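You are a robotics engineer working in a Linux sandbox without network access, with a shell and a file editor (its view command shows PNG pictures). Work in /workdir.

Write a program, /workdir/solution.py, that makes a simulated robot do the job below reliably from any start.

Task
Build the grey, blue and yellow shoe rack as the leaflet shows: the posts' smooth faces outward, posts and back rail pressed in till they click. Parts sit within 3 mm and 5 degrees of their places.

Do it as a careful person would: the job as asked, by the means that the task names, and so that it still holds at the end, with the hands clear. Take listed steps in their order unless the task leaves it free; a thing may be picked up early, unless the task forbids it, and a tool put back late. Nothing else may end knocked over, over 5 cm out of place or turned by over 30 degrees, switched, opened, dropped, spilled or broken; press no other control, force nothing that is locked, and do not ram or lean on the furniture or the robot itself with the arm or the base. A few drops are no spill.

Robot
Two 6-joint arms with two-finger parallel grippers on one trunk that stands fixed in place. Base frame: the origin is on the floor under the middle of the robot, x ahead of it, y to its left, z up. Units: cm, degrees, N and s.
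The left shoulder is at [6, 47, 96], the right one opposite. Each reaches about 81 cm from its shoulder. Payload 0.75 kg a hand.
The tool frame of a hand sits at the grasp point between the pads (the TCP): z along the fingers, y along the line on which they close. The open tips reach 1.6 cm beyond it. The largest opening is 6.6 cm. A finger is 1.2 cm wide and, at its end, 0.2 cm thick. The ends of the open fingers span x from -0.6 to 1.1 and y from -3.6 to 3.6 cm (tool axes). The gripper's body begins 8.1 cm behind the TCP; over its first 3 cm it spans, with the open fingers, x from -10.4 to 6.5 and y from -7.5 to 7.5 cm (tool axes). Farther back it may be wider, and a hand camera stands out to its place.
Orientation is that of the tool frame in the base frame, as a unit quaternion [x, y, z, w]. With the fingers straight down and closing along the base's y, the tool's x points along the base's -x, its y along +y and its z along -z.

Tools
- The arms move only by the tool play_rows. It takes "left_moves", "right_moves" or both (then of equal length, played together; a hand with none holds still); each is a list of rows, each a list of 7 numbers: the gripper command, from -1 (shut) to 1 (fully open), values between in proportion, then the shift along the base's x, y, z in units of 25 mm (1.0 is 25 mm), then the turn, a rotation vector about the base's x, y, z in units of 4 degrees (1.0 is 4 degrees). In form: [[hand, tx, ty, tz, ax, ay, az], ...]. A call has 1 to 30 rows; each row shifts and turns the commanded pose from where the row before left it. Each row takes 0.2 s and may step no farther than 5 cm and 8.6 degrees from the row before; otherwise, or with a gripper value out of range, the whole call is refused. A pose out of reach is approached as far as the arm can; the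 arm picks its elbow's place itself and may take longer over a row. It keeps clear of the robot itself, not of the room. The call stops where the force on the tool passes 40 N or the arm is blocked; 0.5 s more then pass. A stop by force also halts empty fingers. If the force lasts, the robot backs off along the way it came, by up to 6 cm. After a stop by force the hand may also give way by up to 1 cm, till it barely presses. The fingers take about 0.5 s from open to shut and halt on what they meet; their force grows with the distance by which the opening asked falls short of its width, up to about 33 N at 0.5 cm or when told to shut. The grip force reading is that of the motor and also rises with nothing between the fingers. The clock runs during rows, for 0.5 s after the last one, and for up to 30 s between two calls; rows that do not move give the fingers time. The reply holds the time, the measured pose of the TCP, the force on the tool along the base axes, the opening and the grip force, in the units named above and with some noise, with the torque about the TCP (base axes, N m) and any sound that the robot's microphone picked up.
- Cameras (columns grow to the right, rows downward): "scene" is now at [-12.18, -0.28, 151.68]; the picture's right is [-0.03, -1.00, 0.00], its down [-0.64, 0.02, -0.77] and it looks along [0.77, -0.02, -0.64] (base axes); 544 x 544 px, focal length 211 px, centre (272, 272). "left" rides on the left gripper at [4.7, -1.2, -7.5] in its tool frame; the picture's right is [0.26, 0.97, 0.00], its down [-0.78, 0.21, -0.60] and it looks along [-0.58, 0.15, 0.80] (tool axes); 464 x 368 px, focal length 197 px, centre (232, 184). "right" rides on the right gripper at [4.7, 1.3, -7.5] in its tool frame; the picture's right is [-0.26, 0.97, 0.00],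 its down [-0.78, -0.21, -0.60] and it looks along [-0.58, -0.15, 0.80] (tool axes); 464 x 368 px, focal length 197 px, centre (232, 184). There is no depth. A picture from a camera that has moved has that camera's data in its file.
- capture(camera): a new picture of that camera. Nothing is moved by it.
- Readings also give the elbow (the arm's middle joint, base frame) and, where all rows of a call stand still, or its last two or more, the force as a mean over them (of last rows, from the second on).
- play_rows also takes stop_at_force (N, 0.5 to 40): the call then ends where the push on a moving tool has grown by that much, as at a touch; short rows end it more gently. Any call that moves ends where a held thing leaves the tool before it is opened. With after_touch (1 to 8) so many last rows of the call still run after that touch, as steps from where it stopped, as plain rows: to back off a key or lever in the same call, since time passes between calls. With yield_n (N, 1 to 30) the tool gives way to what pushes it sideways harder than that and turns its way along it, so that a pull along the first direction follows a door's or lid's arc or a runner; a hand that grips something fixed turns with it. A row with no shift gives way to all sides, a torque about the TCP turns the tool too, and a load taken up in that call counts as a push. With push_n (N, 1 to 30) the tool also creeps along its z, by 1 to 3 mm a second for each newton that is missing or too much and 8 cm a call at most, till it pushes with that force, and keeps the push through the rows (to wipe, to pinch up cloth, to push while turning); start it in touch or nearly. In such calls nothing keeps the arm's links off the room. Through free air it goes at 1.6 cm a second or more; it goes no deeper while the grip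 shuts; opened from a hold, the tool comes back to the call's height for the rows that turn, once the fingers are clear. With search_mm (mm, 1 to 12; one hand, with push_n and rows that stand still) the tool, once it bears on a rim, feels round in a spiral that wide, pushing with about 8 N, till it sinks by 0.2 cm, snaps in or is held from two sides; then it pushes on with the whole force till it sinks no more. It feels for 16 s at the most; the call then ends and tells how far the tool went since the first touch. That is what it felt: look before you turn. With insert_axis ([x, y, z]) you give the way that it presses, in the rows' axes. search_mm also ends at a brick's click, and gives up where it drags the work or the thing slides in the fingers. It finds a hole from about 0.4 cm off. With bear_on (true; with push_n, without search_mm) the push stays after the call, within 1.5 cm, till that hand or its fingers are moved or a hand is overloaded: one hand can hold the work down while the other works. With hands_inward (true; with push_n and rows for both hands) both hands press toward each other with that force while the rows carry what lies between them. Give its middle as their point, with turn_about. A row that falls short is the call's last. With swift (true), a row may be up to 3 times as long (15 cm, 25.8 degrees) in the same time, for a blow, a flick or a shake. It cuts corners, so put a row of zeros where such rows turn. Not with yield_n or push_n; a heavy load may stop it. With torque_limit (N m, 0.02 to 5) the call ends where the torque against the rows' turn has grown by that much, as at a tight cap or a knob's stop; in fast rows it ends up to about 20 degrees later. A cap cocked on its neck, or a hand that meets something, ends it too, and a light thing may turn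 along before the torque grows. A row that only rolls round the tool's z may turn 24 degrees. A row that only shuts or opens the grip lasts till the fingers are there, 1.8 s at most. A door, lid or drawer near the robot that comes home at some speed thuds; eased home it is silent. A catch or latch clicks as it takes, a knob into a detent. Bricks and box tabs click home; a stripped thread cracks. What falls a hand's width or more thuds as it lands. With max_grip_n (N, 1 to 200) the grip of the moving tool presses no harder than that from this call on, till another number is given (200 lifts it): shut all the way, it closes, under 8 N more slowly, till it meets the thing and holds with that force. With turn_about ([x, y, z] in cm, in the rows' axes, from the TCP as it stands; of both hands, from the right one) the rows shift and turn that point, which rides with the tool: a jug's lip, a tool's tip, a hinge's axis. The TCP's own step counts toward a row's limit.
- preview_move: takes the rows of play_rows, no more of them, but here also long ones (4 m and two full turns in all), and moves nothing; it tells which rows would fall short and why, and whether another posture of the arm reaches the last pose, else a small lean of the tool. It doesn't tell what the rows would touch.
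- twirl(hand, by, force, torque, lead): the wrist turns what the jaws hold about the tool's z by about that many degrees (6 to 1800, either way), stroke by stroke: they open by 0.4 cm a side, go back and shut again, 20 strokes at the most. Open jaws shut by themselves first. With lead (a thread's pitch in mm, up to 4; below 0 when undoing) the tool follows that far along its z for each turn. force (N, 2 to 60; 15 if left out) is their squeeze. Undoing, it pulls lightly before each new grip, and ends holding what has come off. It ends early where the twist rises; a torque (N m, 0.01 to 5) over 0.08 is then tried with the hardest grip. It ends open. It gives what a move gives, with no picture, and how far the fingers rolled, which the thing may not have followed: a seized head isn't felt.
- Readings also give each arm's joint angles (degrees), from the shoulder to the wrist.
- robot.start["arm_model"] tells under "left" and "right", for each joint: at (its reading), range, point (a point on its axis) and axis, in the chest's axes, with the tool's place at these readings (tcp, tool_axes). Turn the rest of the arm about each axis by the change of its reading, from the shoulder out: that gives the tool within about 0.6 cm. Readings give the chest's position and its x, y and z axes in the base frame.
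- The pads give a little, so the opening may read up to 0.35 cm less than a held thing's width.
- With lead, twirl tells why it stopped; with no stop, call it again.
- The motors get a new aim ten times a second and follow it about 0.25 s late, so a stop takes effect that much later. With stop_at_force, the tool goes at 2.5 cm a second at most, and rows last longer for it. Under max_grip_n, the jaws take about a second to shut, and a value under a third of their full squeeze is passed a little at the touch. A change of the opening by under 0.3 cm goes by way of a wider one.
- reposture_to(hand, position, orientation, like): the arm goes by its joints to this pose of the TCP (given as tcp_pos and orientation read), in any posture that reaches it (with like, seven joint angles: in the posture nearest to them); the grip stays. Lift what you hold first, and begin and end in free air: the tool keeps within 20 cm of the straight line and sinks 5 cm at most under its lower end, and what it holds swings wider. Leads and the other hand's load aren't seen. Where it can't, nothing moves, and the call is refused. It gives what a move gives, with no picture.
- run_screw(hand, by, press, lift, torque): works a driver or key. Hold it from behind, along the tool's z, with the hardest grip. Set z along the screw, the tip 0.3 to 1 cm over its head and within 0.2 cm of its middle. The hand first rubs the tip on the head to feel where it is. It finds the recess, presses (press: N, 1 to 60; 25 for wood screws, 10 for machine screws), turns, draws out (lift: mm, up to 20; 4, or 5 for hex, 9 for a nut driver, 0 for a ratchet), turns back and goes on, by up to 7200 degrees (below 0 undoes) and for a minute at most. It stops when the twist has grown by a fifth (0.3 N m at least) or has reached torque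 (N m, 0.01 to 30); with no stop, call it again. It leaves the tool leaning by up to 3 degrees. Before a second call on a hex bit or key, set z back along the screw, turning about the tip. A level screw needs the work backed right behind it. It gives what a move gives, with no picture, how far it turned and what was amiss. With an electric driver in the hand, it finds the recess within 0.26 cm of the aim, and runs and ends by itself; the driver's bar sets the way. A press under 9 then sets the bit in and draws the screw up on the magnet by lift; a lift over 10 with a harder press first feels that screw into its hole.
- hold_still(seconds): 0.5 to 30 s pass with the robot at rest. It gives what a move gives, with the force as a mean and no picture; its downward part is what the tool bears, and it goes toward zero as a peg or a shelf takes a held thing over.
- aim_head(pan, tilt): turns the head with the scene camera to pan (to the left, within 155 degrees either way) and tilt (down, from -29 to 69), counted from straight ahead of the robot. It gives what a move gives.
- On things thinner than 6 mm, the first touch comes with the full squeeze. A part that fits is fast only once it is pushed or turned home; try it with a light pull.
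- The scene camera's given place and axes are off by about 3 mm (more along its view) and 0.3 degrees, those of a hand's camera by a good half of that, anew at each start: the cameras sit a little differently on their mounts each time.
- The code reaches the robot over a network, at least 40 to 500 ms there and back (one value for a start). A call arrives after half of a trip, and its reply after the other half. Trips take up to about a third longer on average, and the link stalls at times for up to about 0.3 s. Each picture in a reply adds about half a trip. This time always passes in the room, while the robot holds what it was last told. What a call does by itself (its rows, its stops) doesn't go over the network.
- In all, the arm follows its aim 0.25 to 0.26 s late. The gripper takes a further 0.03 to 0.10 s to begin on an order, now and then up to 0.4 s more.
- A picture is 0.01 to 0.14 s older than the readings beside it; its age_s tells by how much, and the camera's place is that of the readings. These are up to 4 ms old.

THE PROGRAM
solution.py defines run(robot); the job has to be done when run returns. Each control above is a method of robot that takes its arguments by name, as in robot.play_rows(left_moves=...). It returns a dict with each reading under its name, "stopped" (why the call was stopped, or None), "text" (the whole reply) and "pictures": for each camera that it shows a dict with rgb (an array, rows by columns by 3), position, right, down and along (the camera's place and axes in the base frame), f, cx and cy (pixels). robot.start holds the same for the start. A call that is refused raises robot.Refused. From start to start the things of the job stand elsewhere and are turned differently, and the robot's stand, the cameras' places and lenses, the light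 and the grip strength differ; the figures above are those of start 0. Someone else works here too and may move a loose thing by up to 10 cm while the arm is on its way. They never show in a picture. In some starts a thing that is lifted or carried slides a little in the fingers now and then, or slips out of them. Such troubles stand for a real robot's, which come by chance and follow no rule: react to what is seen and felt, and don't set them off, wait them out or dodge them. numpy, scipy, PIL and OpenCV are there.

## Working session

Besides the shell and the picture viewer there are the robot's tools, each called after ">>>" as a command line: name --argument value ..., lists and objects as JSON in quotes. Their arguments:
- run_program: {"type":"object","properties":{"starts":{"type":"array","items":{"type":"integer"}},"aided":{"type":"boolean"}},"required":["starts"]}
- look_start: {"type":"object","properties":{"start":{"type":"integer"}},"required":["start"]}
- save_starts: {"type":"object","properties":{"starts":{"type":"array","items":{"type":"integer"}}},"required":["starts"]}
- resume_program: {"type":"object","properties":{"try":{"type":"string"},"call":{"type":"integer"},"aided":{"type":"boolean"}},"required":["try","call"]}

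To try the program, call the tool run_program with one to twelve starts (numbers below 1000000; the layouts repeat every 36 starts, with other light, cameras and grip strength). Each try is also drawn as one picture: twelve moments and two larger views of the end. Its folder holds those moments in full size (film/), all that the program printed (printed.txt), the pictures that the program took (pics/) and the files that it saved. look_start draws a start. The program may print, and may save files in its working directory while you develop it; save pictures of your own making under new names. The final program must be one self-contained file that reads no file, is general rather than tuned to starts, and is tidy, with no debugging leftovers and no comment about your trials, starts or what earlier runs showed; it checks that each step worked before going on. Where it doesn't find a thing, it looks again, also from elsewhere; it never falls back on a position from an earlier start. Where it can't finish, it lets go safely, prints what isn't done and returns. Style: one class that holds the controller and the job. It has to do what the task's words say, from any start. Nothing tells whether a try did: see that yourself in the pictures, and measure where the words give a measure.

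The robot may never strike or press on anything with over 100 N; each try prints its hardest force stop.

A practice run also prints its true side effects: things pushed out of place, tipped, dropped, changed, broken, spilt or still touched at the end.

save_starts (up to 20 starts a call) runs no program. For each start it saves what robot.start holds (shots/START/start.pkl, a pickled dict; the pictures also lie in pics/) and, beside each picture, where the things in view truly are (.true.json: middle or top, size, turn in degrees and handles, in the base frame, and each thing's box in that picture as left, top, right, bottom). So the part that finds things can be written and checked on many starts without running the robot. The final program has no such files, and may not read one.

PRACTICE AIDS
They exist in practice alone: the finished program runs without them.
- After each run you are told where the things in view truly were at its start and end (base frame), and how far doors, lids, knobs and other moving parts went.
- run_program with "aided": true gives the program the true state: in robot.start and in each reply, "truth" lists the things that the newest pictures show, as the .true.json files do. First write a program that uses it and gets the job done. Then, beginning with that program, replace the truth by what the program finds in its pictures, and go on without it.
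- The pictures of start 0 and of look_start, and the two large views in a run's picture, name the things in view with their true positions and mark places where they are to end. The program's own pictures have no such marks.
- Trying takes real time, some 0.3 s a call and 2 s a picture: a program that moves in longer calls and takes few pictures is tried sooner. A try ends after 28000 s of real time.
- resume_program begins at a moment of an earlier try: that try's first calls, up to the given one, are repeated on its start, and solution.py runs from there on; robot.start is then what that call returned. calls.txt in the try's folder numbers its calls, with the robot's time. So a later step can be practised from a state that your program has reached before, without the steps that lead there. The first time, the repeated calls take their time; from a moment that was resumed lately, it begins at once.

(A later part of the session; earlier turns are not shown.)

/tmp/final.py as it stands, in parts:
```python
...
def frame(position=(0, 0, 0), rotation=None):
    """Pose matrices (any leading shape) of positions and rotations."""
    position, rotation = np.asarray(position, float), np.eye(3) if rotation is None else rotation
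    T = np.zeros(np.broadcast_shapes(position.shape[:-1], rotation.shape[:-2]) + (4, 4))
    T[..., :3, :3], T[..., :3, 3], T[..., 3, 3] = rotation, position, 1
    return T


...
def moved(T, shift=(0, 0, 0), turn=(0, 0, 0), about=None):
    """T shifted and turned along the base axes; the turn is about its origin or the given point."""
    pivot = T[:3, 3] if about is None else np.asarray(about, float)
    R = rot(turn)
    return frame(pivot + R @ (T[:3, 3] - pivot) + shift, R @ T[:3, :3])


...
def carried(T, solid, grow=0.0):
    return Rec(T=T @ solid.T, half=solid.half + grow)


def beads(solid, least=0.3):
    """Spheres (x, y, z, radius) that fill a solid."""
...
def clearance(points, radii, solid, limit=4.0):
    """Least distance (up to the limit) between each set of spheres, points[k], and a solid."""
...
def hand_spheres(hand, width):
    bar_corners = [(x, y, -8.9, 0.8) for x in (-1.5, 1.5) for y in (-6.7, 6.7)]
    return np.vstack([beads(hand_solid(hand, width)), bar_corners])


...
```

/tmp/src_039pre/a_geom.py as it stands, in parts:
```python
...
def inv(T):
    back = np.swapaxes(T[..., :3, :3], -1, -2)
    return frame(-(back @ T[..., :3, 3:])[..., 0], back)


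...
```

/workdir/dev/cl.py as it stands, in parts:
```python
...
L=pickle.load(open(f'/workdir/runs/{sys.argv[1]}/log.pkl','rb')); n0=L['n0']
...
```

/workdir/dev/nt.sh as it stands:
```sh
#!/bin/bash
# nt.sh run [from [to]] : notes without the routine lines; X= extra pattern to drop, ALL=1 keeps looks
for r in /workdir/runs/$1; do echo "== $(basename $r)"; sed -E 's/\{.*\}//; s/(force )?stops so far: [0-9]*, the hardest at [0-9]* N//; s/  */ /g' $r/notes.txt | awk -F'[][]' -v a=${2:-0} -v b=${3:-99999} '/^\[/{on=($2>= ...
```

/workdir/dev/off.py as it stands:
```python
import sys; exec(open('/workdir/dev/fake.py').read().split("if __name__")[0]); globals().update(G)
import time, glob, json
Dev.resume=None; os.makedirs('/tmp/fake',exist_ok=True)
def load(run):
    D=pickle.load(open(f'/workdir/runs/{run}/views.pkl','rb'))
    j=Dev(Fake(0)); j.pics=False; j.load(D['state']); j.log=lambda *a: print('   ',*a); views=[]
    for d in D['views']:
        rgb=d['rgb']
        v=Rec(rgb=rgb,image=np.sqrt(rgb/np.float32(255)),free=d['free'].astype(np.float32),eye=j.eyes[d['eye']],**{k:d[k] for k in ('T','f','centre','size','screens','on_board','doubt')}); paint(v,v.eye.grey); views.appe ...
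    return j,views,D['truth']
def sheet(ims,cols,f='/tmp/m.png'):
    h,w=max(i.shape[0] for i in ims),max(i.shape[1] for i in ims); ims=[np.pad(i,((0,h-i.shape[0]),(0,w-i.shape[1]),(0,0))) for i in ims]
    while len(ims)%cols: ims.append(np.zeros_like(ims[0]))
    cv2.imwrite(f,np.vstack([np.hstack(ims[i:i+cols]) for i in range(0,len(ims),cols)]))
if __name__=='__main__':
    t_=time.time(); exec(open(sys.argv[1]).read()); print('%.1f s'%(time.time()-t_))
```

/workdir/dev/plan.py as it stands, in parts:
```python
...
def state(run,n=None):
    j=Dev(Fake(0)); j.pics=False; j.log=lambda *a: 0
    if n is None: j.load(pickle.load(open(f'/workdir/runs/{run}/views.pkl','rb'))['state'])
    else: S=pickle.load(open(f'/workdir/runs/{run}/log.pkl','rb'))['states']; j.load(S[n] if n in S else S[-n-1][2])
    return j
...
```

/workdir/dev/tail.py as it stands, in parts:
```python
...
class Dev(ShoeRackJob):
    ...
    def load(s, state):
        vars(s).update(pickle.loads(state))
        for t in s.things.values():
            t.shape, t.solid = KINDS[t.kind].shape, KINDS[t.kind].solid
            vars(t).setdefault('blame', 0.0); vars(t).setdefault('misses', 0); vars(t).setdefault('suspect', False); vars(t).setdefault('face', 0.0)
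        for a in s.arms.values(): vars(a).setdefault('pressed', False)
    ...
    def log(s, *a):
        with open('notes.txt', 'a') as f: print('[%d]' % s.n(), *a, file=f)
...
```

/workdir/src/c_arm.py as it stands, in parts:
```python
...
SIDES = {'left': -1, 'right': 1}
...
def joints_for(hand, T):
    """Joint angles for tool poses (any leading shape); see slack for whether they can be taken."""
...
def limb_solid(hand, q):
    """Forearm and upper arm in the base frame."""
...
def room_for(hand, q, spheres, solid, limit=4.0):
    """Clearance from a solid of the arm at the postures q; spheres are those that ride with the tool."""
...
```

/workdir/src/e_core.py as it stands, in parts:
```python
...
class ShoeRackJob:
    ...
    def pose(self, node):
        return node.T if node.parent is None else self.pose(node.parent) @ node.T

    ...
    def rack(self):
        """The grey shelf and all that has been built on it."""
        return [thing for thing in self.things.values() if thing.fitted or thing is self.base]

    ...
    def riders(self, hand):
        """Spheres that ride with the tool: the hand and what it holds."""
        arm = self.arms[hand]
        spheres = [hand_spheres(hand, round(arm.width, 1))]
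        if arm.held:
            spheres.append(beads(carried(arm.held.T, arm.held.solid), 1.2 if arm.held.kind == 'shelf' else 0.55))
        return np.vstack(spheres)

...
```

```bash
cd /workdir; grep -E "TROUBLE|VERDICT|SHORT" runs/044_*/notes.txt | sed 's/runs.044_start//; s/.notes.txt//' | cut -c1-170
```

```text
1010:[578] VERDICT 11 [0.23 0.   2.  ] OK
1014:[40] TROUBLE the right hand has missed the blue corner post 2
1014:[630] VERDICT 11 [0.22 0.   2.  ] OK
1026:[527] VERDICT 11 [0.17 0.   4.  ] OK
1031:[475] SHORT right 37 {} right hand : row 24 (row 24: joint 5 at its end (1 is at the shoulder); short by 0.7 cm and 3.0 degrees)
1031:[506] VERDICT 11 [0.22 0.   3.  ] OK
1032:[332] TROUBLE the left hand has missed the blue side post 2
1032:[349] TROUBLE the grey shelf has been moved
1032:[514] VERDICT 11 [0.15 0.   1.  ] OK
1035:[340] TROUBLE the left hand has missed the blue side post 2
1035:[349] TROUBLE the left hand has missed the blue side post 2
1035:[491] TROUBLE the grey shelf has been moved
1035:[499] TROUBLE the grey shelf has been moved
1035:[535] TROUBLE the yellow shelf has shifted in the fingers
1035:[569] TROUBLE the grey shelf has been moved
1035:[641] TROUBLE the yellow shelf does not drop over the tabs
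1035:[667] TROUBLE the grey shelf has been moved
1035:[737] TROUBLE the yellow shelf does not drop over the tabs
1035:[827] TROUBLE the yellow shelf does not drop over the tabs
1035:[895] TROUBLE the yellow shelf does not drop over the tabs
1037:[99] TROUBLE the right hand has missed the blue corner post 2
1037:[138] TROUBLE the blue corner post 2 has shifted in the fingers
1037:[155] TROUBLE the grey corner post 2 has been moved
1037:[201] TROUBLE the grey corner post 2 is not to be found
1037:[263] TROUBLE the grey corner post 2 is not to be found
1037:[311] TROUBLE the grey corner post 2 is not to be found
1037:[375] TROUBLE the grey corner post 2 is not to be found
1037:[428] TROUBLE the grey corner post 2 is not to be found
1037:[446] SHORT right 20 {} right hand : row 17 (row 17: joint 6 at its end (1 is at the shoulder); short by 0.7 cm and 3.0 degrees)
1037:[497] TROUBLE the grey corner post 2 is not to be found
1037:[569] TROUBLE the grey corner post 2 is not to be found
1037:[589] VERDICT 1 [0.16 0.   1.  ] BAD {'grey corner post 1': (np.float64(0.1550757430589385), 0, np.float64(1.0))}
1039:[104] TROUBLE the right hand has missed the grey corner post 2
1039:[109] TROUBLE the grey corner post 2 has been moved
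1039:[591] VERDICT 11 [0.16 0.   2.  ] OK
1040:[184] TROUBLE the left hand has missed the grey side post 1
1040:[584] VERDICT 11 [0.18 0.   1.  ] OK
1041:[2] SHORT right 7 {} right hand : row 5 (row 5: joint 5 at its end (1 is at the shoulder); short by 1.2 cm and 0.0 degrees)
1041:[125] TROUBLE no way for the right arm
1041:[227] SHORT right 26 {} right hand : row 19 (row 19: joint 5 at its end (1 is at the shoulder); short by 0.6 cm and 1.0 degrees)
1041:[351] TROUBLE the right hand has missed the blue corner post 2
1041:[558] VERDICT 11 [0.16 0.   3.  ] OK
1042:[376] TROUBLE the grey shelf has been moved
1042:[682] VERDICT 11 [0.19 0.   2.  ] OK
```

```bash
cd /workdir; dev/nt.sh 044_start1035 0 520
```

```text
== 044_start1035
[6] base 0.76
[29] found blue corner post 2 [ -2.72 -37.72 7.42] 0.76/0.86/0.5 0.74/0.68/0.6 0.56/0.46/0.5
[29] ERR blue corner post 2 0.2 tilt 15/15 yaw -87/-135
[29] MARK base
[29] drag right grey shelf [-4.6 0.16 0. ] [-0.01 0.14 -0.99]
[38] dragged [-3.1 0.62 -0.02] [ 0. -0.01 0.12]
[38] shove [-1.5 -0.47 0.1 ] -74.99807676849123 
[53] shoved [-0.1 -0.4 -0. ] [0.01 0. 2.03] None
[53] shove [ 0.05 0.39 -0. ] -66.82975343298138 
[70] shoved [-0.03 -0.51 -0. ] [-0. 0. 6.96] None
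[70] shove [0.01 0.53 0. ] -47.038559063227154 
[84] shoved [ 0.18 0.04 -0. ] [-0. -0. 1.24] None
[84] drag right grey shelf [-0.33 2.66 -0. ] [-0.01 0.15 -0.99]
[93] dragged [ 0.16 2.44 -0.01] [-0.01 -0.01 -0.53]
[93] MARK mount grey corner post 1
[96] take right grey corner post 1 [-0.4 0. 12.5] [ 0. 0. -1.] 0.8 at [ 38. -28. 89.] [ 0. -0. -1.]
[99] width 0.62
[101] MARK press grey corner post 1
[112] landed 0 [ 0.12 0.01 -0. ]
[117] MARK mount grey corner post 1
[122] take right grey corner post 2 [-0.8 0. 6. ] [ 0.7 0. -0.7] 3.6 at [ 38. -37. 83.] [ 0.5 -0.5 -0.7]
[127] width 3.84
[129] MARK press grey corner post 2
[139] landed 0 [-0.11 -0.05 -0. ]
[145] MARK mount grey side post 1
[149] take left grey side post 1 [-0.4 0. 11.8] [-0. -0.3 -1. ] 0.8 at [35. 15. 88.] [-0.3 -0. -1. ]
[153] width 0.66
[155] MARK press grey side post 1
[168] landed 0 [-0.04 -0.31 -0. ]
[175] MARK mount grey side post 1
[180] take left grey side post 2 [-0.4 1.6 12.2] [-0. -0.3 -0.9] 0.8 at [36. 24. 89.] [-0.3 -0. -0.9]
[185] width 0.69
[191] take right grey side post 2 [-0.4 -2.4 12.8] [ 0. 0.7 -0.7] 0.8 at [38. -0. 97.] [ 0.9 0.5 -0.2]
[198] width 0.67
[198] MARK press grey side post 2
[209] landed 0 [ 0.1 0.17 -0. ]
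[214] MARK lay blue shelf
[219] take left blue shelf [ 1.5 -11.4 -0.8] [0. 1. 0.] 1.7 at [42. 34. 99.] [-0. 0. -1.]
[224] width 1.66
[231] take right blue shelf [-10.9 5. -0.8] [ 0.9 -0.4 0. ] 1.7 at [ 40. -15. 106.] [ 0.3 0.9 -0.3]
[238] width 1.63
[255] spiral [0. 0. 0.] [-0.06 -0.01 -0.14 -0.08] [-0.08 -0.05]
[258] released [ 0.02 -0.03 -0.08 -0.13] [-0.12 -0.01]
[258] MARK mount blue corner post 1
[264] take right blue corner post 1 [-0.4 0. 12.5] [-0. -0.2 -1. ] 0.8 at [ 49. -27. 89.] [-0.1 -0.1 -1. ]
[269] width 0.74
[271] MARK press blue corner post 1
[282] landed 0 [-0.03 0.05 0. ]
[287] MARK mount blue corner post 1
[291] take right blue corner post 2 [-0.8 0. 3.2] [ 1. 0. -0.3] 3.6 at [ 46. -42. 80.] [ 0. -0.9 -0.5]
[294] width 3.57
[301] take left blue corner post 2 [-0.8 0. 8.8] [-1. -0. -0.] 3.6 at [ 49. -1. 104.] [ 0. -1. 0.1]
[308] width 3.69
[308] MARK press blue corner post 2
[321] landed 0 [-0.04 0.15 -0. ]
[327] MARK mount blue side post 1
[336] take left blue side post 2 [-0.4 0. 8. ] [-0. -0.6 -0.8] 0.8 at [46. 25. 85.] [-0.5 -0.2 -0.8]
[340] width 2.99
[340] TROUBLE the left hand has missed the blue side post 2
[340] MARK recover
[342] MARK mount blue side post 1
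[345] take left blue side post 2 [-0.4 0. 8. ] [-0. -0.6 -0.8] 0.8 at [45. 24. 85.] [-0.5 -0.2 -0.8]
[349] width 2.99
[349] TROUBLE the left hand has missed the blue side post 2
[349] MARK recover
[351] MARK mount blue side post 1
[353] take left blue side post 1 [-0.4 0. 11.8] [ 0. 0.3 -1. ] 0.8 at [46. 15. 89.] [ 0.3 0. -1. ]
[358] width 0.63
[365] take right blue side post 1 [-0.4 0. 2.8] [0. 0.8 0.6] 0.8 at [ 48. -3. 107.] [ 0.6 0.4 -0.7]
[372] width 0.63
[377] take left blue side post 1 [-0.4 0. 8. ] [-0. -0.6 -0.8] 0.8 at [ 49. -4. 107.] [-0.1 -1. 0.3]
[385] width 0.61
[385] MARK press blue side post 1
[398] landed 0 [ 0.13 -0.04 0. ]
[406] MARK mount blue side post 1
[410] bearings grey side post 1
[410] take left blue side post 2 [-0.4 1.6 12.2] [-0. -0.3 -0.9] 0.8 at [47. 24. 89.] [-0.3 -0. -0.9]
[415] width 0.66
[421] take right blue side post 2 [-0.4 -2.4 12.8] [ 0. 0.7 -0.7] 0.8 at [ 40. 1. 108.] [ 0.4 0.6 -0.7]
[427] width 0.67
[427] MARK press blue side post 2
[439] landed 0 [-0.09 0.25 0. ]
[445] MARK lay yellow shelf
[449] take right yellow shelf [ 1.5 -11.4 -0.8] [0. 1. 0.] 1.7 at [ 47. -47. 100.] [ 0. -0. -1.]
[452] width 1.65
[460] take left yellow shelf [ 1.5 11.4 -0.8] [-0. -1. 0.] 1.7 at [ 44. 13. 111.] [-0.2 -1. 0.2]
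[468] width 1.66
[483] TRUTH grey side post 1 known None off [ 1.2 -0.8 0. ] tilt 0
[483] TRUTH blue side post 1 known None off [ 1. -0.8 0. ] tilt 0
[483] spiral [0. 0. 0.] [-0.06 0.06 0. 0.13] [-0.51 -0.41]
[489] TRUTH grey shelf known None off [ 0.9 -0.9 -0. ] tilt 0
[489] TRUTH grey corner post 2 known None off [ 1.3 -0.6 0. ] tilt 0
[489] TRUTH grey side post 2 known None off [ 0.4 -1.2 0. ] tilt 0
[489] TRUTH blue shelf known None off [0.1 0.1 2.2] tilt 1
[489] TRUTH blue corner post 1 known None off [ 0.3 -0.1 1.9] tilt 1
[489] TRUTH blue corner post 2 known None off [ 0. -0.2 2.2] tilt 1
[489] TRUTH blue side post 2 known None off [ 0. -0. 2.] tilt 1
[491] TROUBLE the grey shelf has been moved
[491] MARK recover
[494] base 0.61
[494] MARK lay yellow shelf
[497] TRUTH blue shelf known None off [ 0.6 -0.2 3.6] tilt 2
[497] TRUTH blue corner post 1 known None off [ 0.7 -0.1 3.7] tilt 2
[497] TRUTH blue side post 1 known None off [ 0.1 -0. 3.2] tilt 2
[497] TRUTH blue side post 2 known None off [0.4 0. 4. ] tilt 2
[499] TROUBLE the grey shelf has been moved
[499] MARK recover
[501] base 0.62
[501] MARK lay yellow shelf
[505] TRUTH blue corner post 2 known None off [ 2. -1.1 2.7] tilt 2
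[509] TRUTH blue shelf known None off [-0.2 0.2 1.7] tilt 2
[509] TRUTH blue corner post 1 known None off [0.2 0.1 2. ] tilt 2
[509] TRUTH blue corner post 2 known None off [-0.5 -0.2 1.4] tilt 2
[509] TRUTH blue side post 1 known None off [-0.9 0.4 1.4] tilt 2
[514] TRUTH grey corner post 1 known None off [-0.7 -1.1 -0. ] tilt 0
[514] TRUTH blue corner post 1 known None off [-0.3 0.6 0.1] tilt 4
[514] spiral [0. 0. 0.] [1.22 0.5 1.6 0.84] [-0.37 0.11]
```

```bash
cd /workdir; dev/nt.sh 044_start1037 0 270; dev/nt.sh 044_start1032 318 365; dev/nt.sh 044_start1042 345 400
```

```text
== 044_start1037
[6] base 0.99
[30] found blue corner post 2 [ -9.23 -36.57 2.04] 0.88/0.97/0.7 0.74/0.65/0.7
[35] found grey corner post 2 [-17.81 -34.82 1.03] 0.42/0.48/0.5 0.38/0.46/0.5 0.31/0.37/0.5
[39] found grey corner post 2 [-17.93 -34.79 0.99] 0.91/1.01/0.9 0.54/0.57/0.8 0.59/0.49/0.8
[39] ERR grey corner post 2 0.2 tilt 89/89 yaw 28/-90
[39] ERR blue corner post 2 0.1 tilt 91/91 yaw -142/86
[39] MARK base
[39] drag left grey shelf [-5.63 -3.03 0. ] [ 0.27 -0.17 -0.95]
[49] dragged [-4.26 -2.99 0. ] [ 0. -0. -0.11]
[49] shove [-1.4 -0.02 0.03] -13.078462000383535 
[62] shoved [ 0.72 -0.06 0. ] [-0. -0. 1.79] None
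[62] MARK mount grey corner post 1
[66] take right grey corner post 1 [-0.4 0. 12.5] [ 0. 0.2 -1. ] 0.8 at [ 37. -22. 89.] [ 0.1 0.1 -1. ]
[70] width 0.45
[72] MARK press grey corner post 1
[82] landed 0 [0.1 0.03 0. ]
[87] MARK mount grey corner post 1
[87] MARK aside blue corner post 2
[92] take right blue corner post 2 [-1.6 0. 3.2] [ 1. 0. -0.] 3.6 at [ 41. -36. 77.] [ 0.2 -0.6 -0.8]
[99] width 5.79
[99] TROUBLE the right hand has missed the blue corner post 2
[99] MARK recover
[101] MARK mount grey corner post 1
[101] MARK aside blue corner post 2
[112] take right blue corner post 2 [-2.2 -2.6 12.5] [ 0.7 0.7 -0. ] 0.8 at [ 31. -34. 78.] [ 0. -0.5 -0.9]
[115] width 1.36
[117] TRUTH grey corner post 2 known None off [0.4 0.9 3.6] tilt 89
[122] TRUTH grey corner post 1 known None off [12.7 2.5 10. ] tilt 41
[122] take left blue corner post 2 [-0.6 -0.3 2.8] [ 0. -0.8 0.6] 1.3 at [44. -3. 99.] [-0.2 -0.9 -0.3]
[130] width 1.47
[136] TRUTH grey corner post 1 known None off [0.3 0. 0. ] tilt 0
[136] TRUTH grey corner post 1 known None off [7.2 6.4 3.2] tilt 56
[137] TRUTH grey corner post 1 known None off [ 0.3 -0. 0. ] tilt 0
[137] TRUTH grey corner post 1 known None off [7.2 6.4 3.2] tilt 56
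[138] TRUTH grey corner post 1 known None off [ 0.3 -0. 0. ] tilt 0
[138] TRUTH grey corner post 1 known None off [7.2 6.4 3.2] tilt 56
[138] TROUBLE the blue corner post 2 has shifted in the fingers
[138] MARK recover
[147] inspect 0.6812798264447381 [ 0.18 -0.62 0.14] [11.13 -1.67 -3.18]
[147] MARK mount grey corner post 1
[153] TRUTH grey corner post 1 known None off [0. 0.1 0. ] tilt 0
[153] TRUTH grey corner post 1 known None off [-14.4 51.3 29. ] tilt 53
[154] TRUTH grey corner post 1 known None off [0. 0.1 0. ] tilt 0
[154] TRUTH grey corner post 1 known None off [-14.4 51.3 29. ] tilt 53
[155] TRUTH grey corner post 1 known None off [0. 0.1 0. ] tilt 0
[155] TRUTH grey corner post 1 known None off [-14.4 51.3 29. ] tilt 53
[155] TROUBLE the grey corner post 2 has been moved
[155] MARK recover
[157] nothing grey corner post 2
[164] vanished grey corner post 2 [ 23.01 -28.7 76.53]
[168] vanished grey corner post 2 [30.07 41.31 83.04]
[168] nothing grey corner post 2
[170] nothing grey corner post 2
[172] nothing grey corner post 2
[174] nothing grey corner post 2
[176] nothing grey corner post 2
[179] nothing grey corner post 2
[181] nothing grey corner post 2
[183] nothing grey corner post 2
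[185] nothing grey corner post 2
[187] nothing grey corner post 2
[189] nothing grey corner post 2
[191] nothing grey corner post 2
[193] nothing grey corner post 2
[195] nothing grey corner post 2
[197] nothing grey corner post 2
[199] nothing grey corner post 2
[201] TROUBLE the grey corner post 2 is not to be found
[201] MARK recover
[203] nothing grey corner post 2
[209] found grey corner post 2 [-19.97 41.71 8.36] 0.50/0.50/0.7 0.48/0.48/0.8 0.44/0.44/0.6
[213] found grey corner post 2 [-18.45 42.46 6.63] 0.41/0.41/0.6 0.39/0.39/0.6 0.38/0.38/0.6
[217] vanished grey corner post 2 [32.46 42.73 79.85]
[221] found grey corner post 2 [-3.42 28.53 11.34] 0.65/0.67/0.5 0.58/0.59/0.4 0.56/0.49/0.4
[225] vanished grey corner post 2 [49.43 19.76 83.45]
[225] nothing grey corner post 2
[227] nothing grey corner post 2
[230] nothing grey corner post 2
[236] vanished grey corner post 2 [ 23.87 -10.29 74.81]
[236] nothing grey corner post 2
[238] nothing grey corner post 2
[240] nothing grey corner post 2
[242] nothing grey corner post 2
[245] nothing grey corner post 2
[247] nothing grey corner post 2
[249] nothing grey corner post 2
[251] nothing grey corner post 2
[253] nothing grey corner post 2
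[255] nothing grey corner post 2
[257] nothing grey corner post 2
[259] nothing grey corner post 2
[261] nothing grey corner post 2
[263] TROUBLE the grey corner post 2 is not to be found
[263] MARK recover
[265] nothing grey corner post 2
== 044_start1032
[318] landed 0 [-0.1 0. 0. ]
[323] MARK mount blue side post 1
[328] TRUTH grey shelf known None off [-10.4 2.1 -0. ] tilt 0
[328] TRUTH grey corner post 1 known None off [-14.2 6.2 0. ] tilt 0
[328] TRUTH grey corner post 2 known None off [-6.4 6.2 0. ] tilt 0
[328] TRUTH grey side post 1 known None off [-5.9 -0. 0. ] tilt 0
[328] TRUTH grey side post 2 known None off [-15.1 0. 0. ] tilt 0
[328] TRUTH blue shelf known None off [-10.4 2. -0.1] tilt 0
[328] TRUTH blue corner post 1 known None off [-14.3 6.2 -0. ] tilt 0
[328] TRUTH blue corner post 2 known None off [-6.6 6.1 -0.1] tilt 0
[328] take left blue side post 2 [-0.4 0. 8. ] [-0. -0.6 -0.8] 0.8 at [46. 25. 85.] [-0.6 -0.1 -0.8]
[332] width 2.93
[332] TROUBLE the left hand has missed the blue side post 2
[332] MARK recover
[334] MARK mount blue side post 1
[337] take left blue side post 2 [-0.4 0. 8. ] [-0. -0.6 -0.8] 0.8 at [46. 25. 85.] [-0.6 -0.1 -0.8]
[341] width 0.88
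[343] MARK press blue side post 2
[349] TROUBLE the grey shelf has been moved
[349] MARK recover
[351] base 0.81
[351] MARK mount blue side post 1
[351] MARK press blue side post 2
[354] TRUTH grey shelf known None off [0.2 0. 0. ] tilt 0
[354] TRUTH grey corner post 1 known None off [0.2 0.1 0.1] tilt 0
[354] TRUTH grey corner post 2 known None off [ 0.3 -0. 0.1] tilt 0
[354] TRUTH grey side post 1 known None off [ 0.1 -0.2 0.1] tilt 0
[354] TRUTH grey side post 2 known None off [-0. -0.1 0.1] tilt 0
[354] TRUTH blue shelf known None off [ 0.1 -0.1 -0. ] tilt 0
[354] TRUTH blue corner post 1 known None off [ 0. 0.1 -0. ] tilt 0
[354] TRUTH blue corner post 2 known None off [ 0.2 -0. 0. ] tilt 0
[361] landed 0 [-0.04 -0.16 0. ]
== 044_start1042
[353] spiral [-0. 0. 0.] [1.43 1.46 1.55 1.59] [ 0.16 -0.04]
[363] spiral [ 0. -0. 0.] [1.43 1.6 1.46 1.64] [ 0.16 -0.21]
[374] TRUTH grey side post 2 known None off [-1.8 0.8 0. ] tilt 0
[376] TROUBLE the grey shelf has been moved
[376] MARK recover
[379] base 0.68
[379] MARK lay blue shelf
[385] TRUTH grey side post 2 known None off [-0. 0. -0.] tilt 0
[385] take right blue shelf [ 1.5 -11.4 -0.8] [0. 1. 0.] 1.7 at [30. 2. 98.] [0.8 0.6 0. ]
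[393] width 1.66
[398] TRUTH grey side post 1 known None off [ 0.1 -0. -0. ] tilt 0
[398] take left blue shelf [10.9 1.5 -0.8] [-1. 0. 0.] 1.7 at [ 40. 9. 101.] [ 0.2 -0.9 -0.3]
```

```bash
cd /workdir; grep -h -E "spiral|released" runs/03[678]_*/notes.txt runs/044_*/notes.txt | grep spiral | sed -E 's/^\[[0-9]+\] spiral //' | awk '{print}' | python3 -c "
import sys,re,numpy as np
rows=[[float(x) for x in re.findall(r'-?\d+\.?\d*',l)] for l in sys.stdin]
rows=np.array([r for r in rows if len(r)==9])
lean=np.abs(rows[:,:3]).sum(1)>0; z=rows[:,3:7]; xy=rows[:,7:]
down=np.abs(z).max(1)<0.45
print(len(rows),'down',down.sum(),'first tries',(~lean).sum(),'down at first',(down&~lean).sum())
print('xy when down: pct',np.percentile(np.abs(xy[down]).max(1),[50,80,90,95,99,100]))
np.set_printoptions(precision=2,suppress=True,linewidth=150)
print(rows[~down])
"
```

```text
140 down 91 first tries 135 down at first 89
xy when down: pct [0.11  0.17  0.22  0.255 0.447 0.51 ]
[[ 0.    0.    0.    1.51  1.39  1.71  1.58 -0.15  0.34]
 [ 0.    0.   -0.    2.12  2.37  2.    2.26 -0.19  0.66]
 [ 0.   -0.    0.    1.67  1.66  1.64  1.62 -0.26  0.21]
 [-0.    0.    0.    2.07  1.93  2.02  1.86 -0.3   0.18]
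 [-0.    0.    0.    1.87  1.66  1.96  1.74 -0.15  0.15]
 [ 0.    0.   -0.    1.6   1.72  1.49  1.61  0.03  0.18]
 [ 0.    0.    0.    1.55  1.6   1.47  1.52  0.28  0.36]
 [ 0.    0.    0.    0.11  1.64  0.24  1.86 -1.79  1.12]
 [ 0.    0.    0.    0.07  0.12  1.05  1.11 -0.21  0.17]
 [ 0.91 -2.    0.    0.15  0.22  0.96  1.03 -0.05  0.08]
 [ 0.    0.    0.    1.3   1.1   1.49  1.28 -0.02  0.16]
 [ 0.    0.    0.    1.22  0.5   1.6   0.84 -0.37  0.11]
 [ 0.91  2.   -0.    2.99  0.32  3.17  0.34 -0.25 -0.08]
 [ 0.    0.    0.    3.14  0.12  3.11 -0.09 -0.41 -0.11]
 [ 0.    0.    0.    2.64  2.05  2.82  2.19  0.28 -0.66]
 [ 0.    0.   -0.    2.73  2.17  2.73  2.13 -0.54  0.3 ]
 [ 0.    0.   -0.    2.71  2.16  2.7   2.11 -0.13 -0.27]
 [-0.    0.    0.    2.65  2.26  2.65  2.24 -0.44 -0.03]
 [ 0.    0.   -0.    2.75  2.34  2.73  2.29 -0.1  -0.09]
 [ 0.    0.   -0.    2.74  2.28  2.63  2.14 -0.01 -0.17]
 [ 0.    0.    0.    2.66  2.05  2.66  2.01 -0.19 -0.1 ]
 [ 0.    0.    0.    2.56  1.92  2.61  1.93 -0.69  0.53]
 [ 0.    0.   -0.    2.54  2.08  2.65  2.16 -0.32  0.25]
 [ 0.    0.   -0.    2.59  2.14  2.58  2.1  -0.21 -0.15]
 [-0.    0.    0.    2.62  2.29  2.57  2.23  0.07 -0.32]
 [-0.    0.    0.    2.61  2.11  2.61  2.08 -0.34  0.06]
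 [ 0.    0.   -0.    2.65  2.07  2.76  2.14 -0.02 -0.3 ]
 [ 0.    0.    0.    3.55  0.53  3.55  0.35 -0.2  -0.08]
 [ 0.91  2.   -0.    2.62  1.83  2.77  1.93 -0.06  0.19]
 [ 0.    0.   -0.    2.55  2.38  2.54  2.37  0.2   0.36]
 [-0.    0.    0.    2.14  1.95  2.5   2.3  -0.42 -0.17]
 [ 0.    0.   -0.    2.11  2.24  2.43  2.56  0.41  0.65]
 [ 0.   -0.    0.    2.04  2.1   2.4   2.46 -0.33 -0.17]
 [ 0.    0.    0.    1.66  1.52  2.26  2.12  0.31  0.36]
 [ 0.    0.   -0.    1.76  1.49  2.36  2.08 -0.1  -0.05]
 [ 0.    0.   -0.    1.43  1.39  2.2   2.17  0.11 -0.17]
 [-0.    0.    0.    1.46  1.12  2.27  1.91  0.35  0.16]
 [ 0.    0.   -0.    1.95  1.6   2.36  1.99 -0.66 -0.36]
 [ 0.    0.   -0.    1.75  1.37  2.34  1.93  0.04  0.31]
 [ 0.    0.    0.    1.7   1.15  2.34  1.76  0.29 -0.08]
 [ 0.    0.   -0.    1.61  1.19  2.39  1.94 -0.01  0.22]
 [ 0.    0.   -0.    1.66  1.28  2.28  1.88  0.24  0.16]
 [-0.    0.    0.    1.82  1.47  2.31  1.93 -0.09  0.1 ]
 [ 0.    0.   -0.    1.64  1.46  2.14  1.95  0.1   0.32]
 [ 0.    0.    0.    1.91  1.52  1.78  1.37 -0.96  1.7 ]
 [-0.    0.    0.    1.29  0.98  1.47  1.15  1.75 -0.67]
 [ 0.    0.   -0.    1.99  1.39  1.61  0.97  0.18 -0.41]
 [-0.    0.    0.    1.43  1.46  1.55  1.59  0.16 -0.04]
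 [ 0.   -0.    0.    1.43  1.6   1.46  1.64  0.16 -0.21]]
```

```bash
cd /workdir; cat dev/cl.py dev/dv.py dev/tr.py; python3 dev/cl.py 044_start1032 318 329; python3 dev/tr.py 044_start1032 "grey rack shelf" 0.7
```

```text
"""cl.py run from to: the calls of a run"""
import sys,pickle,types,numpy as np
from types import SimpleNamespace
m=types.ModuleType('recmod'); m.Rec=type('Rec',(SimpleNamespace,),{}); sys.modules['recmod']=m
np.set_printoptions(precision=1,suppress=True,linewidth=170)
L=pickle.load(open(f'/workdir/runs/{sys.argv[1]}/log.pkl','rb')); n0=L['n0']
for i,(name,k,r) in enumerate(L['calls']):
    n=i+1+n0
    if not int(sys.argv[2])<=n<=int(sys.argv[3]): continue
    if name!='play_rows': print(n,name,*k.values()); continue
    for h in ('left','right'):
        if h+'_moves' in k:
            M=np.array(k[h+'_moves']); o={a[:8]:b for a,b in k.items() if 'moves' not in a and a!='insert_axis'}
            print(n,h[0],len(M),'g%.1f'%M[-1,0],'d',M[:,1:4].sum(0)*2.5,'t',(M[:,4:].sum(0)*4).round(),o or '','->',np.array(r[h+'_tcp_pos']),'F',np.array(r[h+'_ft_force']).round(),'w',r[h+'_width'],(r['stopped'] or '')[:60],r.get('heard') or '')
"""dv.py run n1,n2,... cols [zoom cx cy]: montage of debug pictures"""
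import cv2,sys,numpy as np,glob
ims=[]
for a in sys.argv[2].split(','):
    run,a=a.split(':') if ':' in a else (sys.argv[1],a)
    raw=a.endswith('r'); a=a.rstrip('r')
    f=f'/workdir/runs/{run}/dbg/{int(a):03d}.png' if raw else f'/workdir/runs/{run}/dbg/{int(a):03d}.jpg'
    im=cv2.imread(f)
    if im is None: print('no',f); continue
    if im.shape[0]>400: im=cv2.resize(im[110:326,136:408],(464,368),interpolation=cv2.INTER_CUBIC)
    else: im=np.ascontiguousarray(im[::-1,::-1])
    if len(sys.argv)>4:
        z=float(sys.argv[4]); c=(float(sys.argv[5]),float(sys.argv[6])) if len(sys.argv)>5 else (232,240)
        im=cv2.resize(cv2.getRectSubPix(im,(int(464/z),int(368/z)),c),(464,368),interpolation=cv2.INTER_CUBIC)
    cv2.putText(im,a,(5,20),0,0.6,(0,255,0),2); ims.append(im)
cols=int(sys.argv[3])
while len(ims)%cols: ims.append(np.zeros_like(ims[0]))
cv2.imwrite('/tmp/m.png',np.vstack([np.hstack(ims[i:i+cols]) for i in range(0,len(ims),cols)]))
"""tr.py run name [tol]: the true places of things over time"""
import sys,pickle,types,numpy as np
from types import SimpleNamespace
m=types.ModuleType('recmod'); m.Rec=type('Rec',(SimpleNamespace,),{}); sys.modules['recmod']=m
tol=float(sys.argv[3]) if len(sys.argv)>3 else .5
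for run in sys.argv[1].split(','):
    L=pickle.load(open(f'/workdir/runs/{run}/log.pkl','rb')); seen=[]; out=[]
    for i,(name,k,r) in enumerate(L['calls']):
        n=i+1+L['n0']
        if len(sys.argv)>4 and not int(sys.argv[4])<=n<=int(sys.argv[5]): continue
        for t in r.get('truth') or []:
            if sys.argv[2] in t['name'] and 'centre' in t:
                v=np.r_[t['centre'],t['yaw']/5,t['tilt']/5]
                if all(np.linalg.norm(v-u)>tol for u in seen): seen.append(v); out.append('%d:%s y%d t%d'%(n,t['centre'],t['yaw'],t['tilt']))
    print(run,'; '.join(out))
318 l 6 g-1.0 d [ 0.2 -0.2 -0.4] t [-0. -0.  0.]  -> [32.7  4.  98.6] F [-5.  5.  3.] w 0.73  
319 l 7 g-1.0 d [ 0.5 -0.3 -0. ] t [0. 0. 0.] {'push_n': 3} -> [33.   3.6 97.3] F [-7.  6.  7.] w 0.73  
320 l 20 g-1.0 d [-1.4  0.8 -0.3] t [ -6. -10.  -0.] {'push_n': 3} -> [32.   4.2 97.2] F [ 2. -2.  7.] w 0.73  snap
321 l 2 g-0.1 d [0. 0. 0.] t [0. 0. 0.]  -> [32.   4.2 97.2] F [-0. -0. -0.] w 2.93  
322 l 6 g-0.1 d [ 2.5  4.2 -0.8] t [-0.  0.  0.]  -> [33.6  7.8 96.1] F [ 1. -2.  4.] w 2.93  
323 capture right
324 r 24 g1.0 d [ -2.7 -37.9  12.7] t [   3.   61. -112.]  -> [ 26.2 -40.  117.3] F [4. 2. 4.] w 6.62  
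325 l 27 g-0.1 d [-7.6 31.8 21. ] t [129. -15.  64.]  -> [ 26.7  40.  116.7] F [-0. -0. -5.] w 2.93  
326 l 2 g-0.1 d [0. 0. 0.] t [0. 0. 0.]  -> [ 26.7  40.  116.7] F [ 0. -1. -5.] w 2.93  
327 l 29 g-0.1 d [ 22.5 -14.7 -29.2] t [ -51.   21. -157.]  -> [48.6 25.4 87.5] F [-13.   4.   2.] w 2.93  
328 capture left
329 l 3 g-0.1 d [-0.5 -0.5  1.1] t [-1. -3. -0.]  -> [48.5 25.4 87.5] F [16. -5. -1.] w 2.93  
044_start1032 1:[42.2, -1.1, 75.7] y-170 t0; 30:[42.4, -3.7, 75.7] y-170 t0; 46:[43.3, -5.2, 75.7] y132 t0; 59:[43.5, -5.6, 75.7] y97 t0; 68:[43.2, -3.0, 75.7] y97 t0; 93:[43.7, -2.3, 75.9] y97 t1; 137:[44.7, -2.7, 75.7] y99 t0; 166:[44.6, -3.7, 75.7] y99 t0; 204:[45.3, -3.1, 75.7] y100 t0; 282:[46.0, -2.6, 75.7] y100 t0; 325:[36.2, -0.8, 75.7] y79 t0; 473:[35.6, -1.2, 75.7] y79 t0
```

View /workdir/runs/044_start1037/film.png

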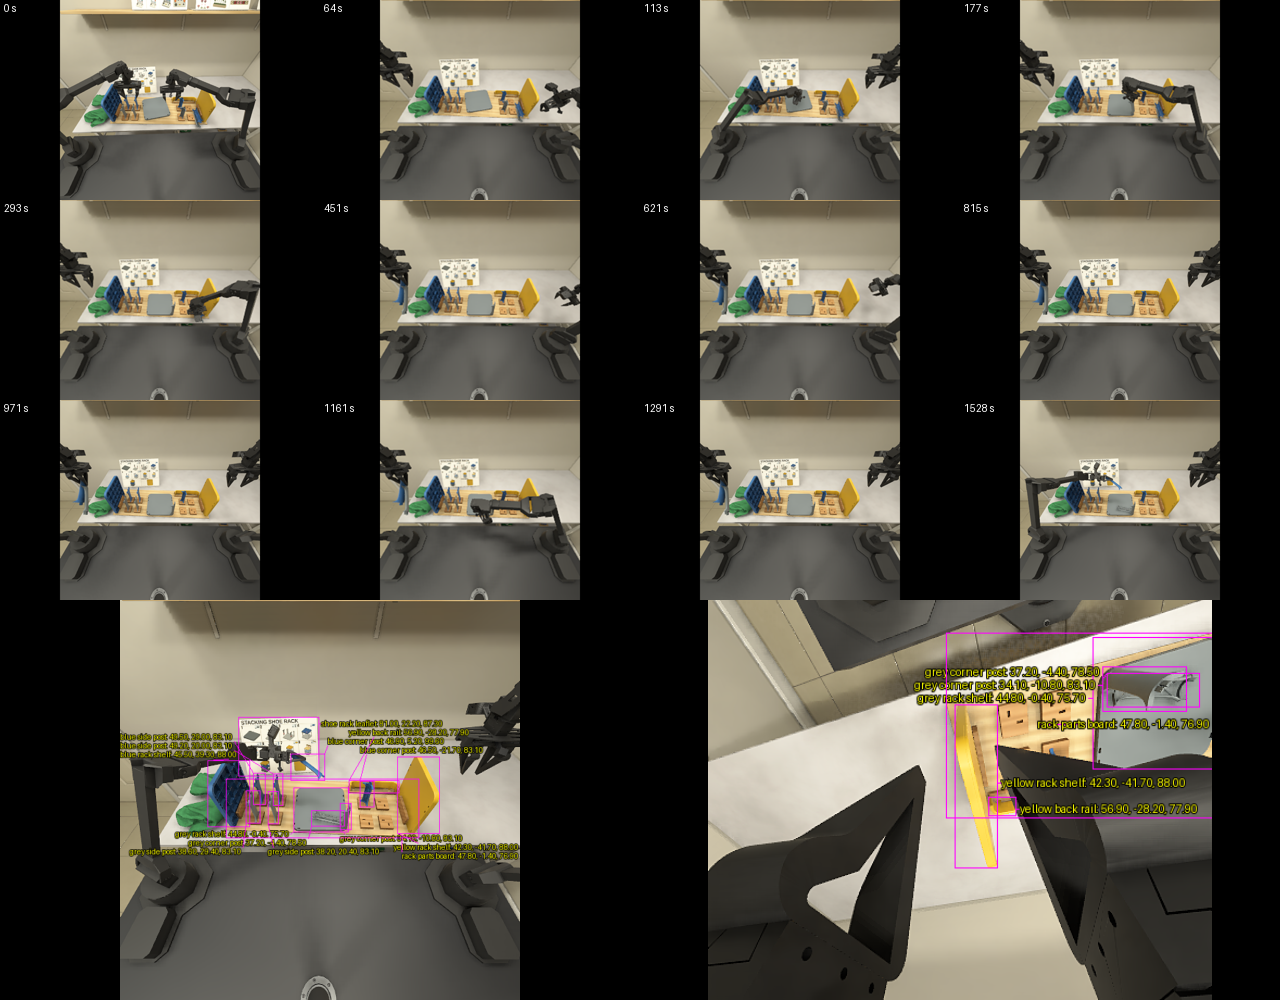

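```bash
cd /workdir; cat > /tmp/rp.py <<'E'
def replay(run,n_state,calls):
    j=state(run,n_state); L=pickle.load(open(f'/workdir/runs/{run}/log.pkl','rb'))['calls']
    for n in calls:
        name,k,r=L[n-1]
        prev=[c[2] for c in L[:n-1] if 'left_tcp_pos' in c[2]][-1]
        for h in SIDES:
            if h+'_moves' in k:
                a=j.arms[h]; T=frame(prev[h+'_tcp_pos'],Rot.from_quat(prev[h+'_orientation']).as_matrix()); qs=[]
                for row in k[h+'_moves']:
                    T=moved(T,2.5*np.array(row[1:4]),4*np.array(row[4:])); qs.append(joints_for(h,T)+a.terms[:6])
                qs=np.array(qs); w=r[h+'_width']
                for t in j.rack():
                    so=carried(j.pose(t),t.solid); rm=room_for(h,qs,hand_spheres(h,round(w,1)),so,8)
                    up=[clearance(beads(limb_solid(h,q),1.5)[None,:,:3],beads(limb_solid(h,q),1.5)[:,3],so,8)[0] for q in qs]
                    if min(rm.min(),min(up))<5: print(n,h,t.name,'hand/fore',rm.round(0).astype(int).tolist(),'limb min %.1f'%min(up))
                print(n,h,'start',prev[h+'_tcp_pos'],'q0',qs[0].round(),'end',r[h+'_tcp_pos'],'dt',r['time_s']-prev['time_s'],len(qs))
E
python3 dev/plan.py "exec(open('/tmp/rp.py').read()); replay('044_start1032',323,[324,325])"; python3 dev/tr.py 044_start1042,039_start1026 "grey rack shelf" 0.7;  python3 dev/cl.py 044_start1042 345 378
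```

```text
324 right blue corner post 1 hand/fore [7, 7, 7, 6, 5, 5, 5, 6, 7, 8, 8, 8, 8, 8, 8, 8, 8, 8, 8, 8, 8, 8, 8, 8] limb min 8.0
324 right blue corner post 2 hand/fore [5, 6, 8, 8, 8, 8, 8, 8, 8, 8, 8, 8, 8, 8, 8, 8, 8, 8, 8, 8, 8, 8, 8, 8] limb min 8.0
324 right start [28.66, -2.37, 104.11] q0 [ 64.  -0. 103.  -8.  30. -50.] end [26.17, -39.99, 117.32] dt 6.5 24
325 left blue corner post 2 hand/fore [0, -1, 1, 2, 3, 5, 6, 8, 8, 8, 8, 8, 8, 8, 8, 8, 8, 8, 8, 8, 8, 8, 8, 8, 8, 8, 8] limb min 8.0
325 left grey side post 1 hand/fore [4, 5, 7, 8, 8, 8, 8, 8, 8, 8, 8, 8, 8, 8, 8, 8, 8, 8, 8, 8, 8, 8, 8, 8, 8, 8, 8] limb min 8.0
325 left blue shelf hand/fore [4, 5, 6, 8, 8, 8, 8, 8, 8, 8, 8, 8, 8, 8, 8, 8, 8, 8, 8, 8, 8, 8, 8, 8, 8, 8, 8] limb min 8.0
325 left start [33.7, 7.91, 96.09] q0 [  30.   37.   99.   95.   98. -136.] end [26.68, 39.96, 116.67] dt 6.100000000000023 27
0.4 s
044_start1042 1:[44.1, 5.2, 75.7] y-92 t0; 35:[40.9, 5.6, 75.7] y-92 t0; 49:[40.2, 5.8, 75.7] y-157 t0; 50:[40.4, 5.6, 75.7] y-164 t0; 65:[39.9, 5.4, 75.7] y135 t0; 81:[40.1, 5.3, 75.7] y90 t0; 90:[40.1, 3.3, 75.7] y90 t0; 135:[40.7, 4.0, 76.1] y89 t1; 201:[41.1, 3.5, 75.8] y90 t0; 267:[41.4, 4.2, 75.7] y92 t0; 321:[41.2, 2.6, 75.7] y95 t0; 341:[40.8, 2.6, 75.7] y98 t0; 360:[40.5, 1.9, 75.7] y101 t0; 373:[39.8, 3.0, 75.7] y104 t0
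345 l 3 g-1.0 d [-0. -0. -0.] t [-1.  0. -1.]  -> [33.7 11.2 93.1] F [-3.  2.  2.] w 1.63  
346 r 28 g1.0 d [18.1 -6.7  2.8] t [ 69.  70. -24.]  -> [ 43.8  -9.  101.5] F [-5. -5. -0.] w 6.6  
347 capture right
348 capture right
349 l 3 g-1.0 d [-0.7 -0.  -0.8] t [1. 0. 2.]  -> [33.5 11.2 92.7] F [ 3. -0.  2.] w 1.63  
350 l 3 g-1.0 d [ 0.2 -0.5  0.3] t [-0. -0.  0.]  -> [33.5 10.9 92.7] F [-2.  5.  2.] w 1.63  
351 l 5 g-1.0 d [ 0.2  0.2 -0.5] t [-1.  1. -0.]  -> [33.4 10.9 92.4] F [-3.  2.  4.] w 1.63  
352 l 29 g-1.0 d [-0.2 -0.2  0.5] t [ 0. -1. -0.] {'push_n': 2} -> [33.5 10.8 92.4] F [-2.  4.  7.] w 1.63  
353 capture right
354 l 4 g-1.0 d [-0.  -0.1  2.1] t [-1. -1. -0.]  -> [33.6 10.6 93.1] F [ 2. -2. -9.] w 1.63  
355 l 3 g-1.0 d [-0.1 -0.   0.1] t [-0.  0.  0.]  -> [33.5 10.6 93.2] F [ 4. -2. -8.] w 1.63  
356 r 30 g1.0 d [-21.8   3.2   1.2] t [-101. -117.  156.]  -> [ 22.2  -5.5 102.9] F [ 2.  8. -0.] w 6.6  
357 r 6 g1.0 d [ 1.1 -0.7 -6.7] t [-2.  2. -3.]  -> [22.9 -6.2 96.9] F [1. 3. 1.] w 6.6  
358 capture right
359 l 3 g-1.0 d [-0.2 -0.3 -1.3] t [ 1. -1.  0.]  -> [33.2 10.5 92.5] F [-1.  3.  4.] w 1.63  
360 l 3 g-1.0 d [ 0.1 -0.3  1.3] t [-1. -0. -0.]  -> [33.1 10.2 92.8] F [-0.  2. -9.] w 1.63  
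361 l 6 g-1.0 d [ 0.4  0.5 -1.6] t [1. 0. 1.]  -> [33.2 10.2 92.4] F [-2.  3.  5.] w 1.63  
362 l 29 g-1.0 d [-0.3 -0.2  0.5] t [-0. -0. -0.] {'push_n': 2} -> [33.4 10.3 92.4] F [-2.  5.  7.] w 1.64  
363 capture right
364 l 4 g-1.0 d [-0.  -0.1  2.1] t [-1. -0. -0.]  -> [33.4 10.1 93.4] F [ 2. -3. -7.] w 1.64  
365 l 3 g-1.0 d [-0.3 -0.1 -0.1] t [ 0. -0.  2.]  -> [33.2 10.1 93.2] F [ 4. -2. -8.] w 1.64  
366 l 3 g-1.0 d [-0.3 -0.2 -0. ] t [-0.  1. -0.]  -> [33.  10.  93.2] F [ 2. -1. -7.] w 1.64  
367 r 30 g1.0 d [ 8.7 -6.5  6.2] t [ 129.  100. -157.]  -> [ 31.4 -13.  102.3] F [-4. -6. -2.] w 6.6  
368 r 18 g1.0 d [14.7 -3.2 -0.8] t [45. 11. 48.]  -> [ 46.1 -16.2 101.4] F [-10.  -2.  -2.] w 6.6  
369 capture right
370 l 3 g-1.0 d [ 0.1 -0.2 -1.1] t [0. 0. 1.]  -> [32.9 10.  92.7] F [-2.  5.  4.] w 1.64  
371 l 3 g-1.0 d [-0.1 -0.1  1. ] t [-1. -0. -0.]  -> [32.8  9.9 92.7] F [ -1.   2. -10.] w 1.64  
372 l 5 g-1.0 d [ 0.1  0.1 -1.4] t [1. 0. 0.]  -> [32.8  9.8 92.4] F [-3.  4.  4.] w 1.64  
373 l 29 g-1.0 d [0.1 0.1 0.5] t [-0. -0.  1.] {'push_n': 2} -> [32.9  9.7 90.7] F [-2.  4.  6.] w 1.64  
374 capture right
375 capture right
376 capture right
377 l 6 g-1.0 d [ 0.  -0.1  3.9] t [-1. -0. -0.]  -> [33.   9.7 93.5] F [  4.  -2. -11.] w 1.62  
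378 r 22 g1.0 d [-21.1 -23.7  15.1] t [ -65.   32. -118.]  -> [ 25.7 -39.5 117.3] F [4. 0. 5.] w 6.6  Traceback (most recent call last):
  File "/workdir/dev/tr.py", line 7, in <module>
    L=pickle.load(open(f'/workdir/runs/{run}/log.pkl','rb')); seen=[]; out=[]
                  ~~~~^^^^^^^^^^^^^^^^^^^^^^^^^^^^^^^^^^^^^
FileNotFoundError: [Errno 2] No such file or directory: '/workdir/runs/039_start1026/log.pkl'
```

```bash
cd /workdir; cat > /tmp/q.py <<'E'
L=pickle.load(open('/workdir/runs/044_start1032/log.pkl','rb'))['calls']
for n in range(320,329):
    name,k,r=L[n-1]; print(n,name,[ (t['name'],t['centre'],t['yaw']) for t in r.get('truth') or [] if t['name']=='grey rack shelf'], r.get('heard'), r.get('left_joint angles'), r.get('left_tcp_pos'))
name,k,r=L[324]; print(np.array(k['left_moves'])[:10,1:]*(2.5,2.5,2.5,4,4,4))
j=state('044_start1032',323); a=j.arms['left']; p=j.things['blue corner post 2']
print('tool in post frame\n',inv(j.pose(p))@a.T); print(a.T); print(j.pose(p)); print('room',room_for('left',a.q[None],j.riders('left'),carried(j.pose(p),p.solid)))
E
python3 dev/plan.py "exec(open('/tmp/q.py').read())"; dev/nt.sh 044_start1032 283 325;  python3 dev/dv.py 044_start1032 315,323,328 3
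```

```text
320 play_rows [('grey rack shelf', [46.5, -3.0, 75.7], 101.0)] snap [35.8, 38.4, 0.0, 99.2, 102.5, 92.3, -136.2] [32.03, 4.18, 97.21]
321 play_rows [('grey rack shelf', [46.5, -3.0, 75.7], 101.0)] None [35.8, 38.4, 0.0, 99.2, 102.5, 92.4, -136.1] [32.02, 4.18, 97.21]
322 play_rows [('grey rack shelf', [46.5, -3.0, 75.7], 101.0)] None [30.5, 39.3, 0.0, 99.9, 97.4, 96.4, -137.6] [33.65, 7.84, 96.14]
323 capture [('grey rack shelf', [46.5, -3.0, 75.7], 101.0)] None None None
324 play_rows [('grey rack shelf', [46.5, -3.0, 75.7], 101.0)] None [30.4, 39.3, 0.0, 100.0, 97.4, 96.5, -137.6] [33.7, 7.91, 96.09]
325 play_rows [('grey rack shelf', [36.2, -0.8, 75.7], 79.0)] None [19.4, -23.3, 0.0, 92.3, -0.6, 110.3, 19.8] [26.68, 39.96, 116.67]
326 play_rows [('grey rack shelf', [36.2, -0.8, 75.7], 79.0)] None [19.4, -23.4, 0.0, 92.3, -0.6, 110.3, 19.8] [26.68, 39.96, 116.69]
327 play_rows [('grey rack shelf', [36.2, -0.8, 75.7], 79.0)] None [19.4, 53.4, 0.0, 46.9, 19.3, 109.7, -142.9] [48.56, 25.44, 87.46]
328 capture [('grey rack shelf', [36.2, -0.8, 75.7], 79.0)] None None None
[[-0.12  0.18  1.75  0.93 -0.37 -1.84]
 [-0.61  0.62  1.08  3.64  1.55 -3.23]
 [-0.89  1.05  1.43  6.14  2.07 -4.15]
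 [-0.81  1.15  1.24  6.76  1.7  -3.26]
 [-0.71  1.23  1.08  7.22  1.33 -2.32]
 [-0.61  1.29  0.94  7.52  0.98 -1.37]
 [-0.51  1.34  0.84  7.67  0.65 -0.43]
 [-0.41  1.38  0.75  7.7   0.34  0.47]
 [-0.33  1.41  0.7   7.61  0.06  1.31]
 [-0.25  1.43  0.66  7.44 -0.2   2.1 ]]
tool in post frame
 [[-0.03 -1.   -0.06 -0.11]
 [ 0.18 -0.07  0.98 -2.18]
 [-0.98  0.02  0.18  4.82]
 [ 0.    0.    0.    1.  ]]
[[-0.08  0.87 -0.49 33.55]
 [-0.17 -0.5  -0.85  8.18]
 [-0.98  0.02  0.18 96.23]
 [ 0.    0.    0.    1.  ]]
[[-0.83 -0.56  0.   32.24]
 [ 0.56 -0.83 -0.    6.43]
 [ 0.    0.    1.   91.42]
 [ 0.    0.    0.    1.  ]]
room [0.25]
0.1 s
== 044_start1032
[284] MARK mount blue corner post 1
[288] take right blue corner post 2 [-0.4 0. 12.5] [-0. -0.2 -1. ] 0.8 at [ 48. -36. 89.] [-0.1 -0.1 -1. ]
[291] width 0.87
[297] TRUTH blue corner post 2 known right off [-1.1 0.7 -0.1] tilt 67
[297] take left blue corner post 2 [-0.6 0.3 5.2] [ 0. 1. -0.] 1.3 at [ 49. 11. 100.] [ 0.9 -0.4 -0.1]
[305] width 0.73
[305] MARK press blue corner post 2
[318] landed 0 [-0.1 0. 0. ]
[323] MARK mount blue side post 1
no /workdir/runs/044_start1032/dbg/315.jpg[ WARN:0@0.010] global loadsave.cpp:275 findDecoder imread_('/workdir/runs/044_start1032/dbg/315.jpg'): can't open/read file: check file path/integrity
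```

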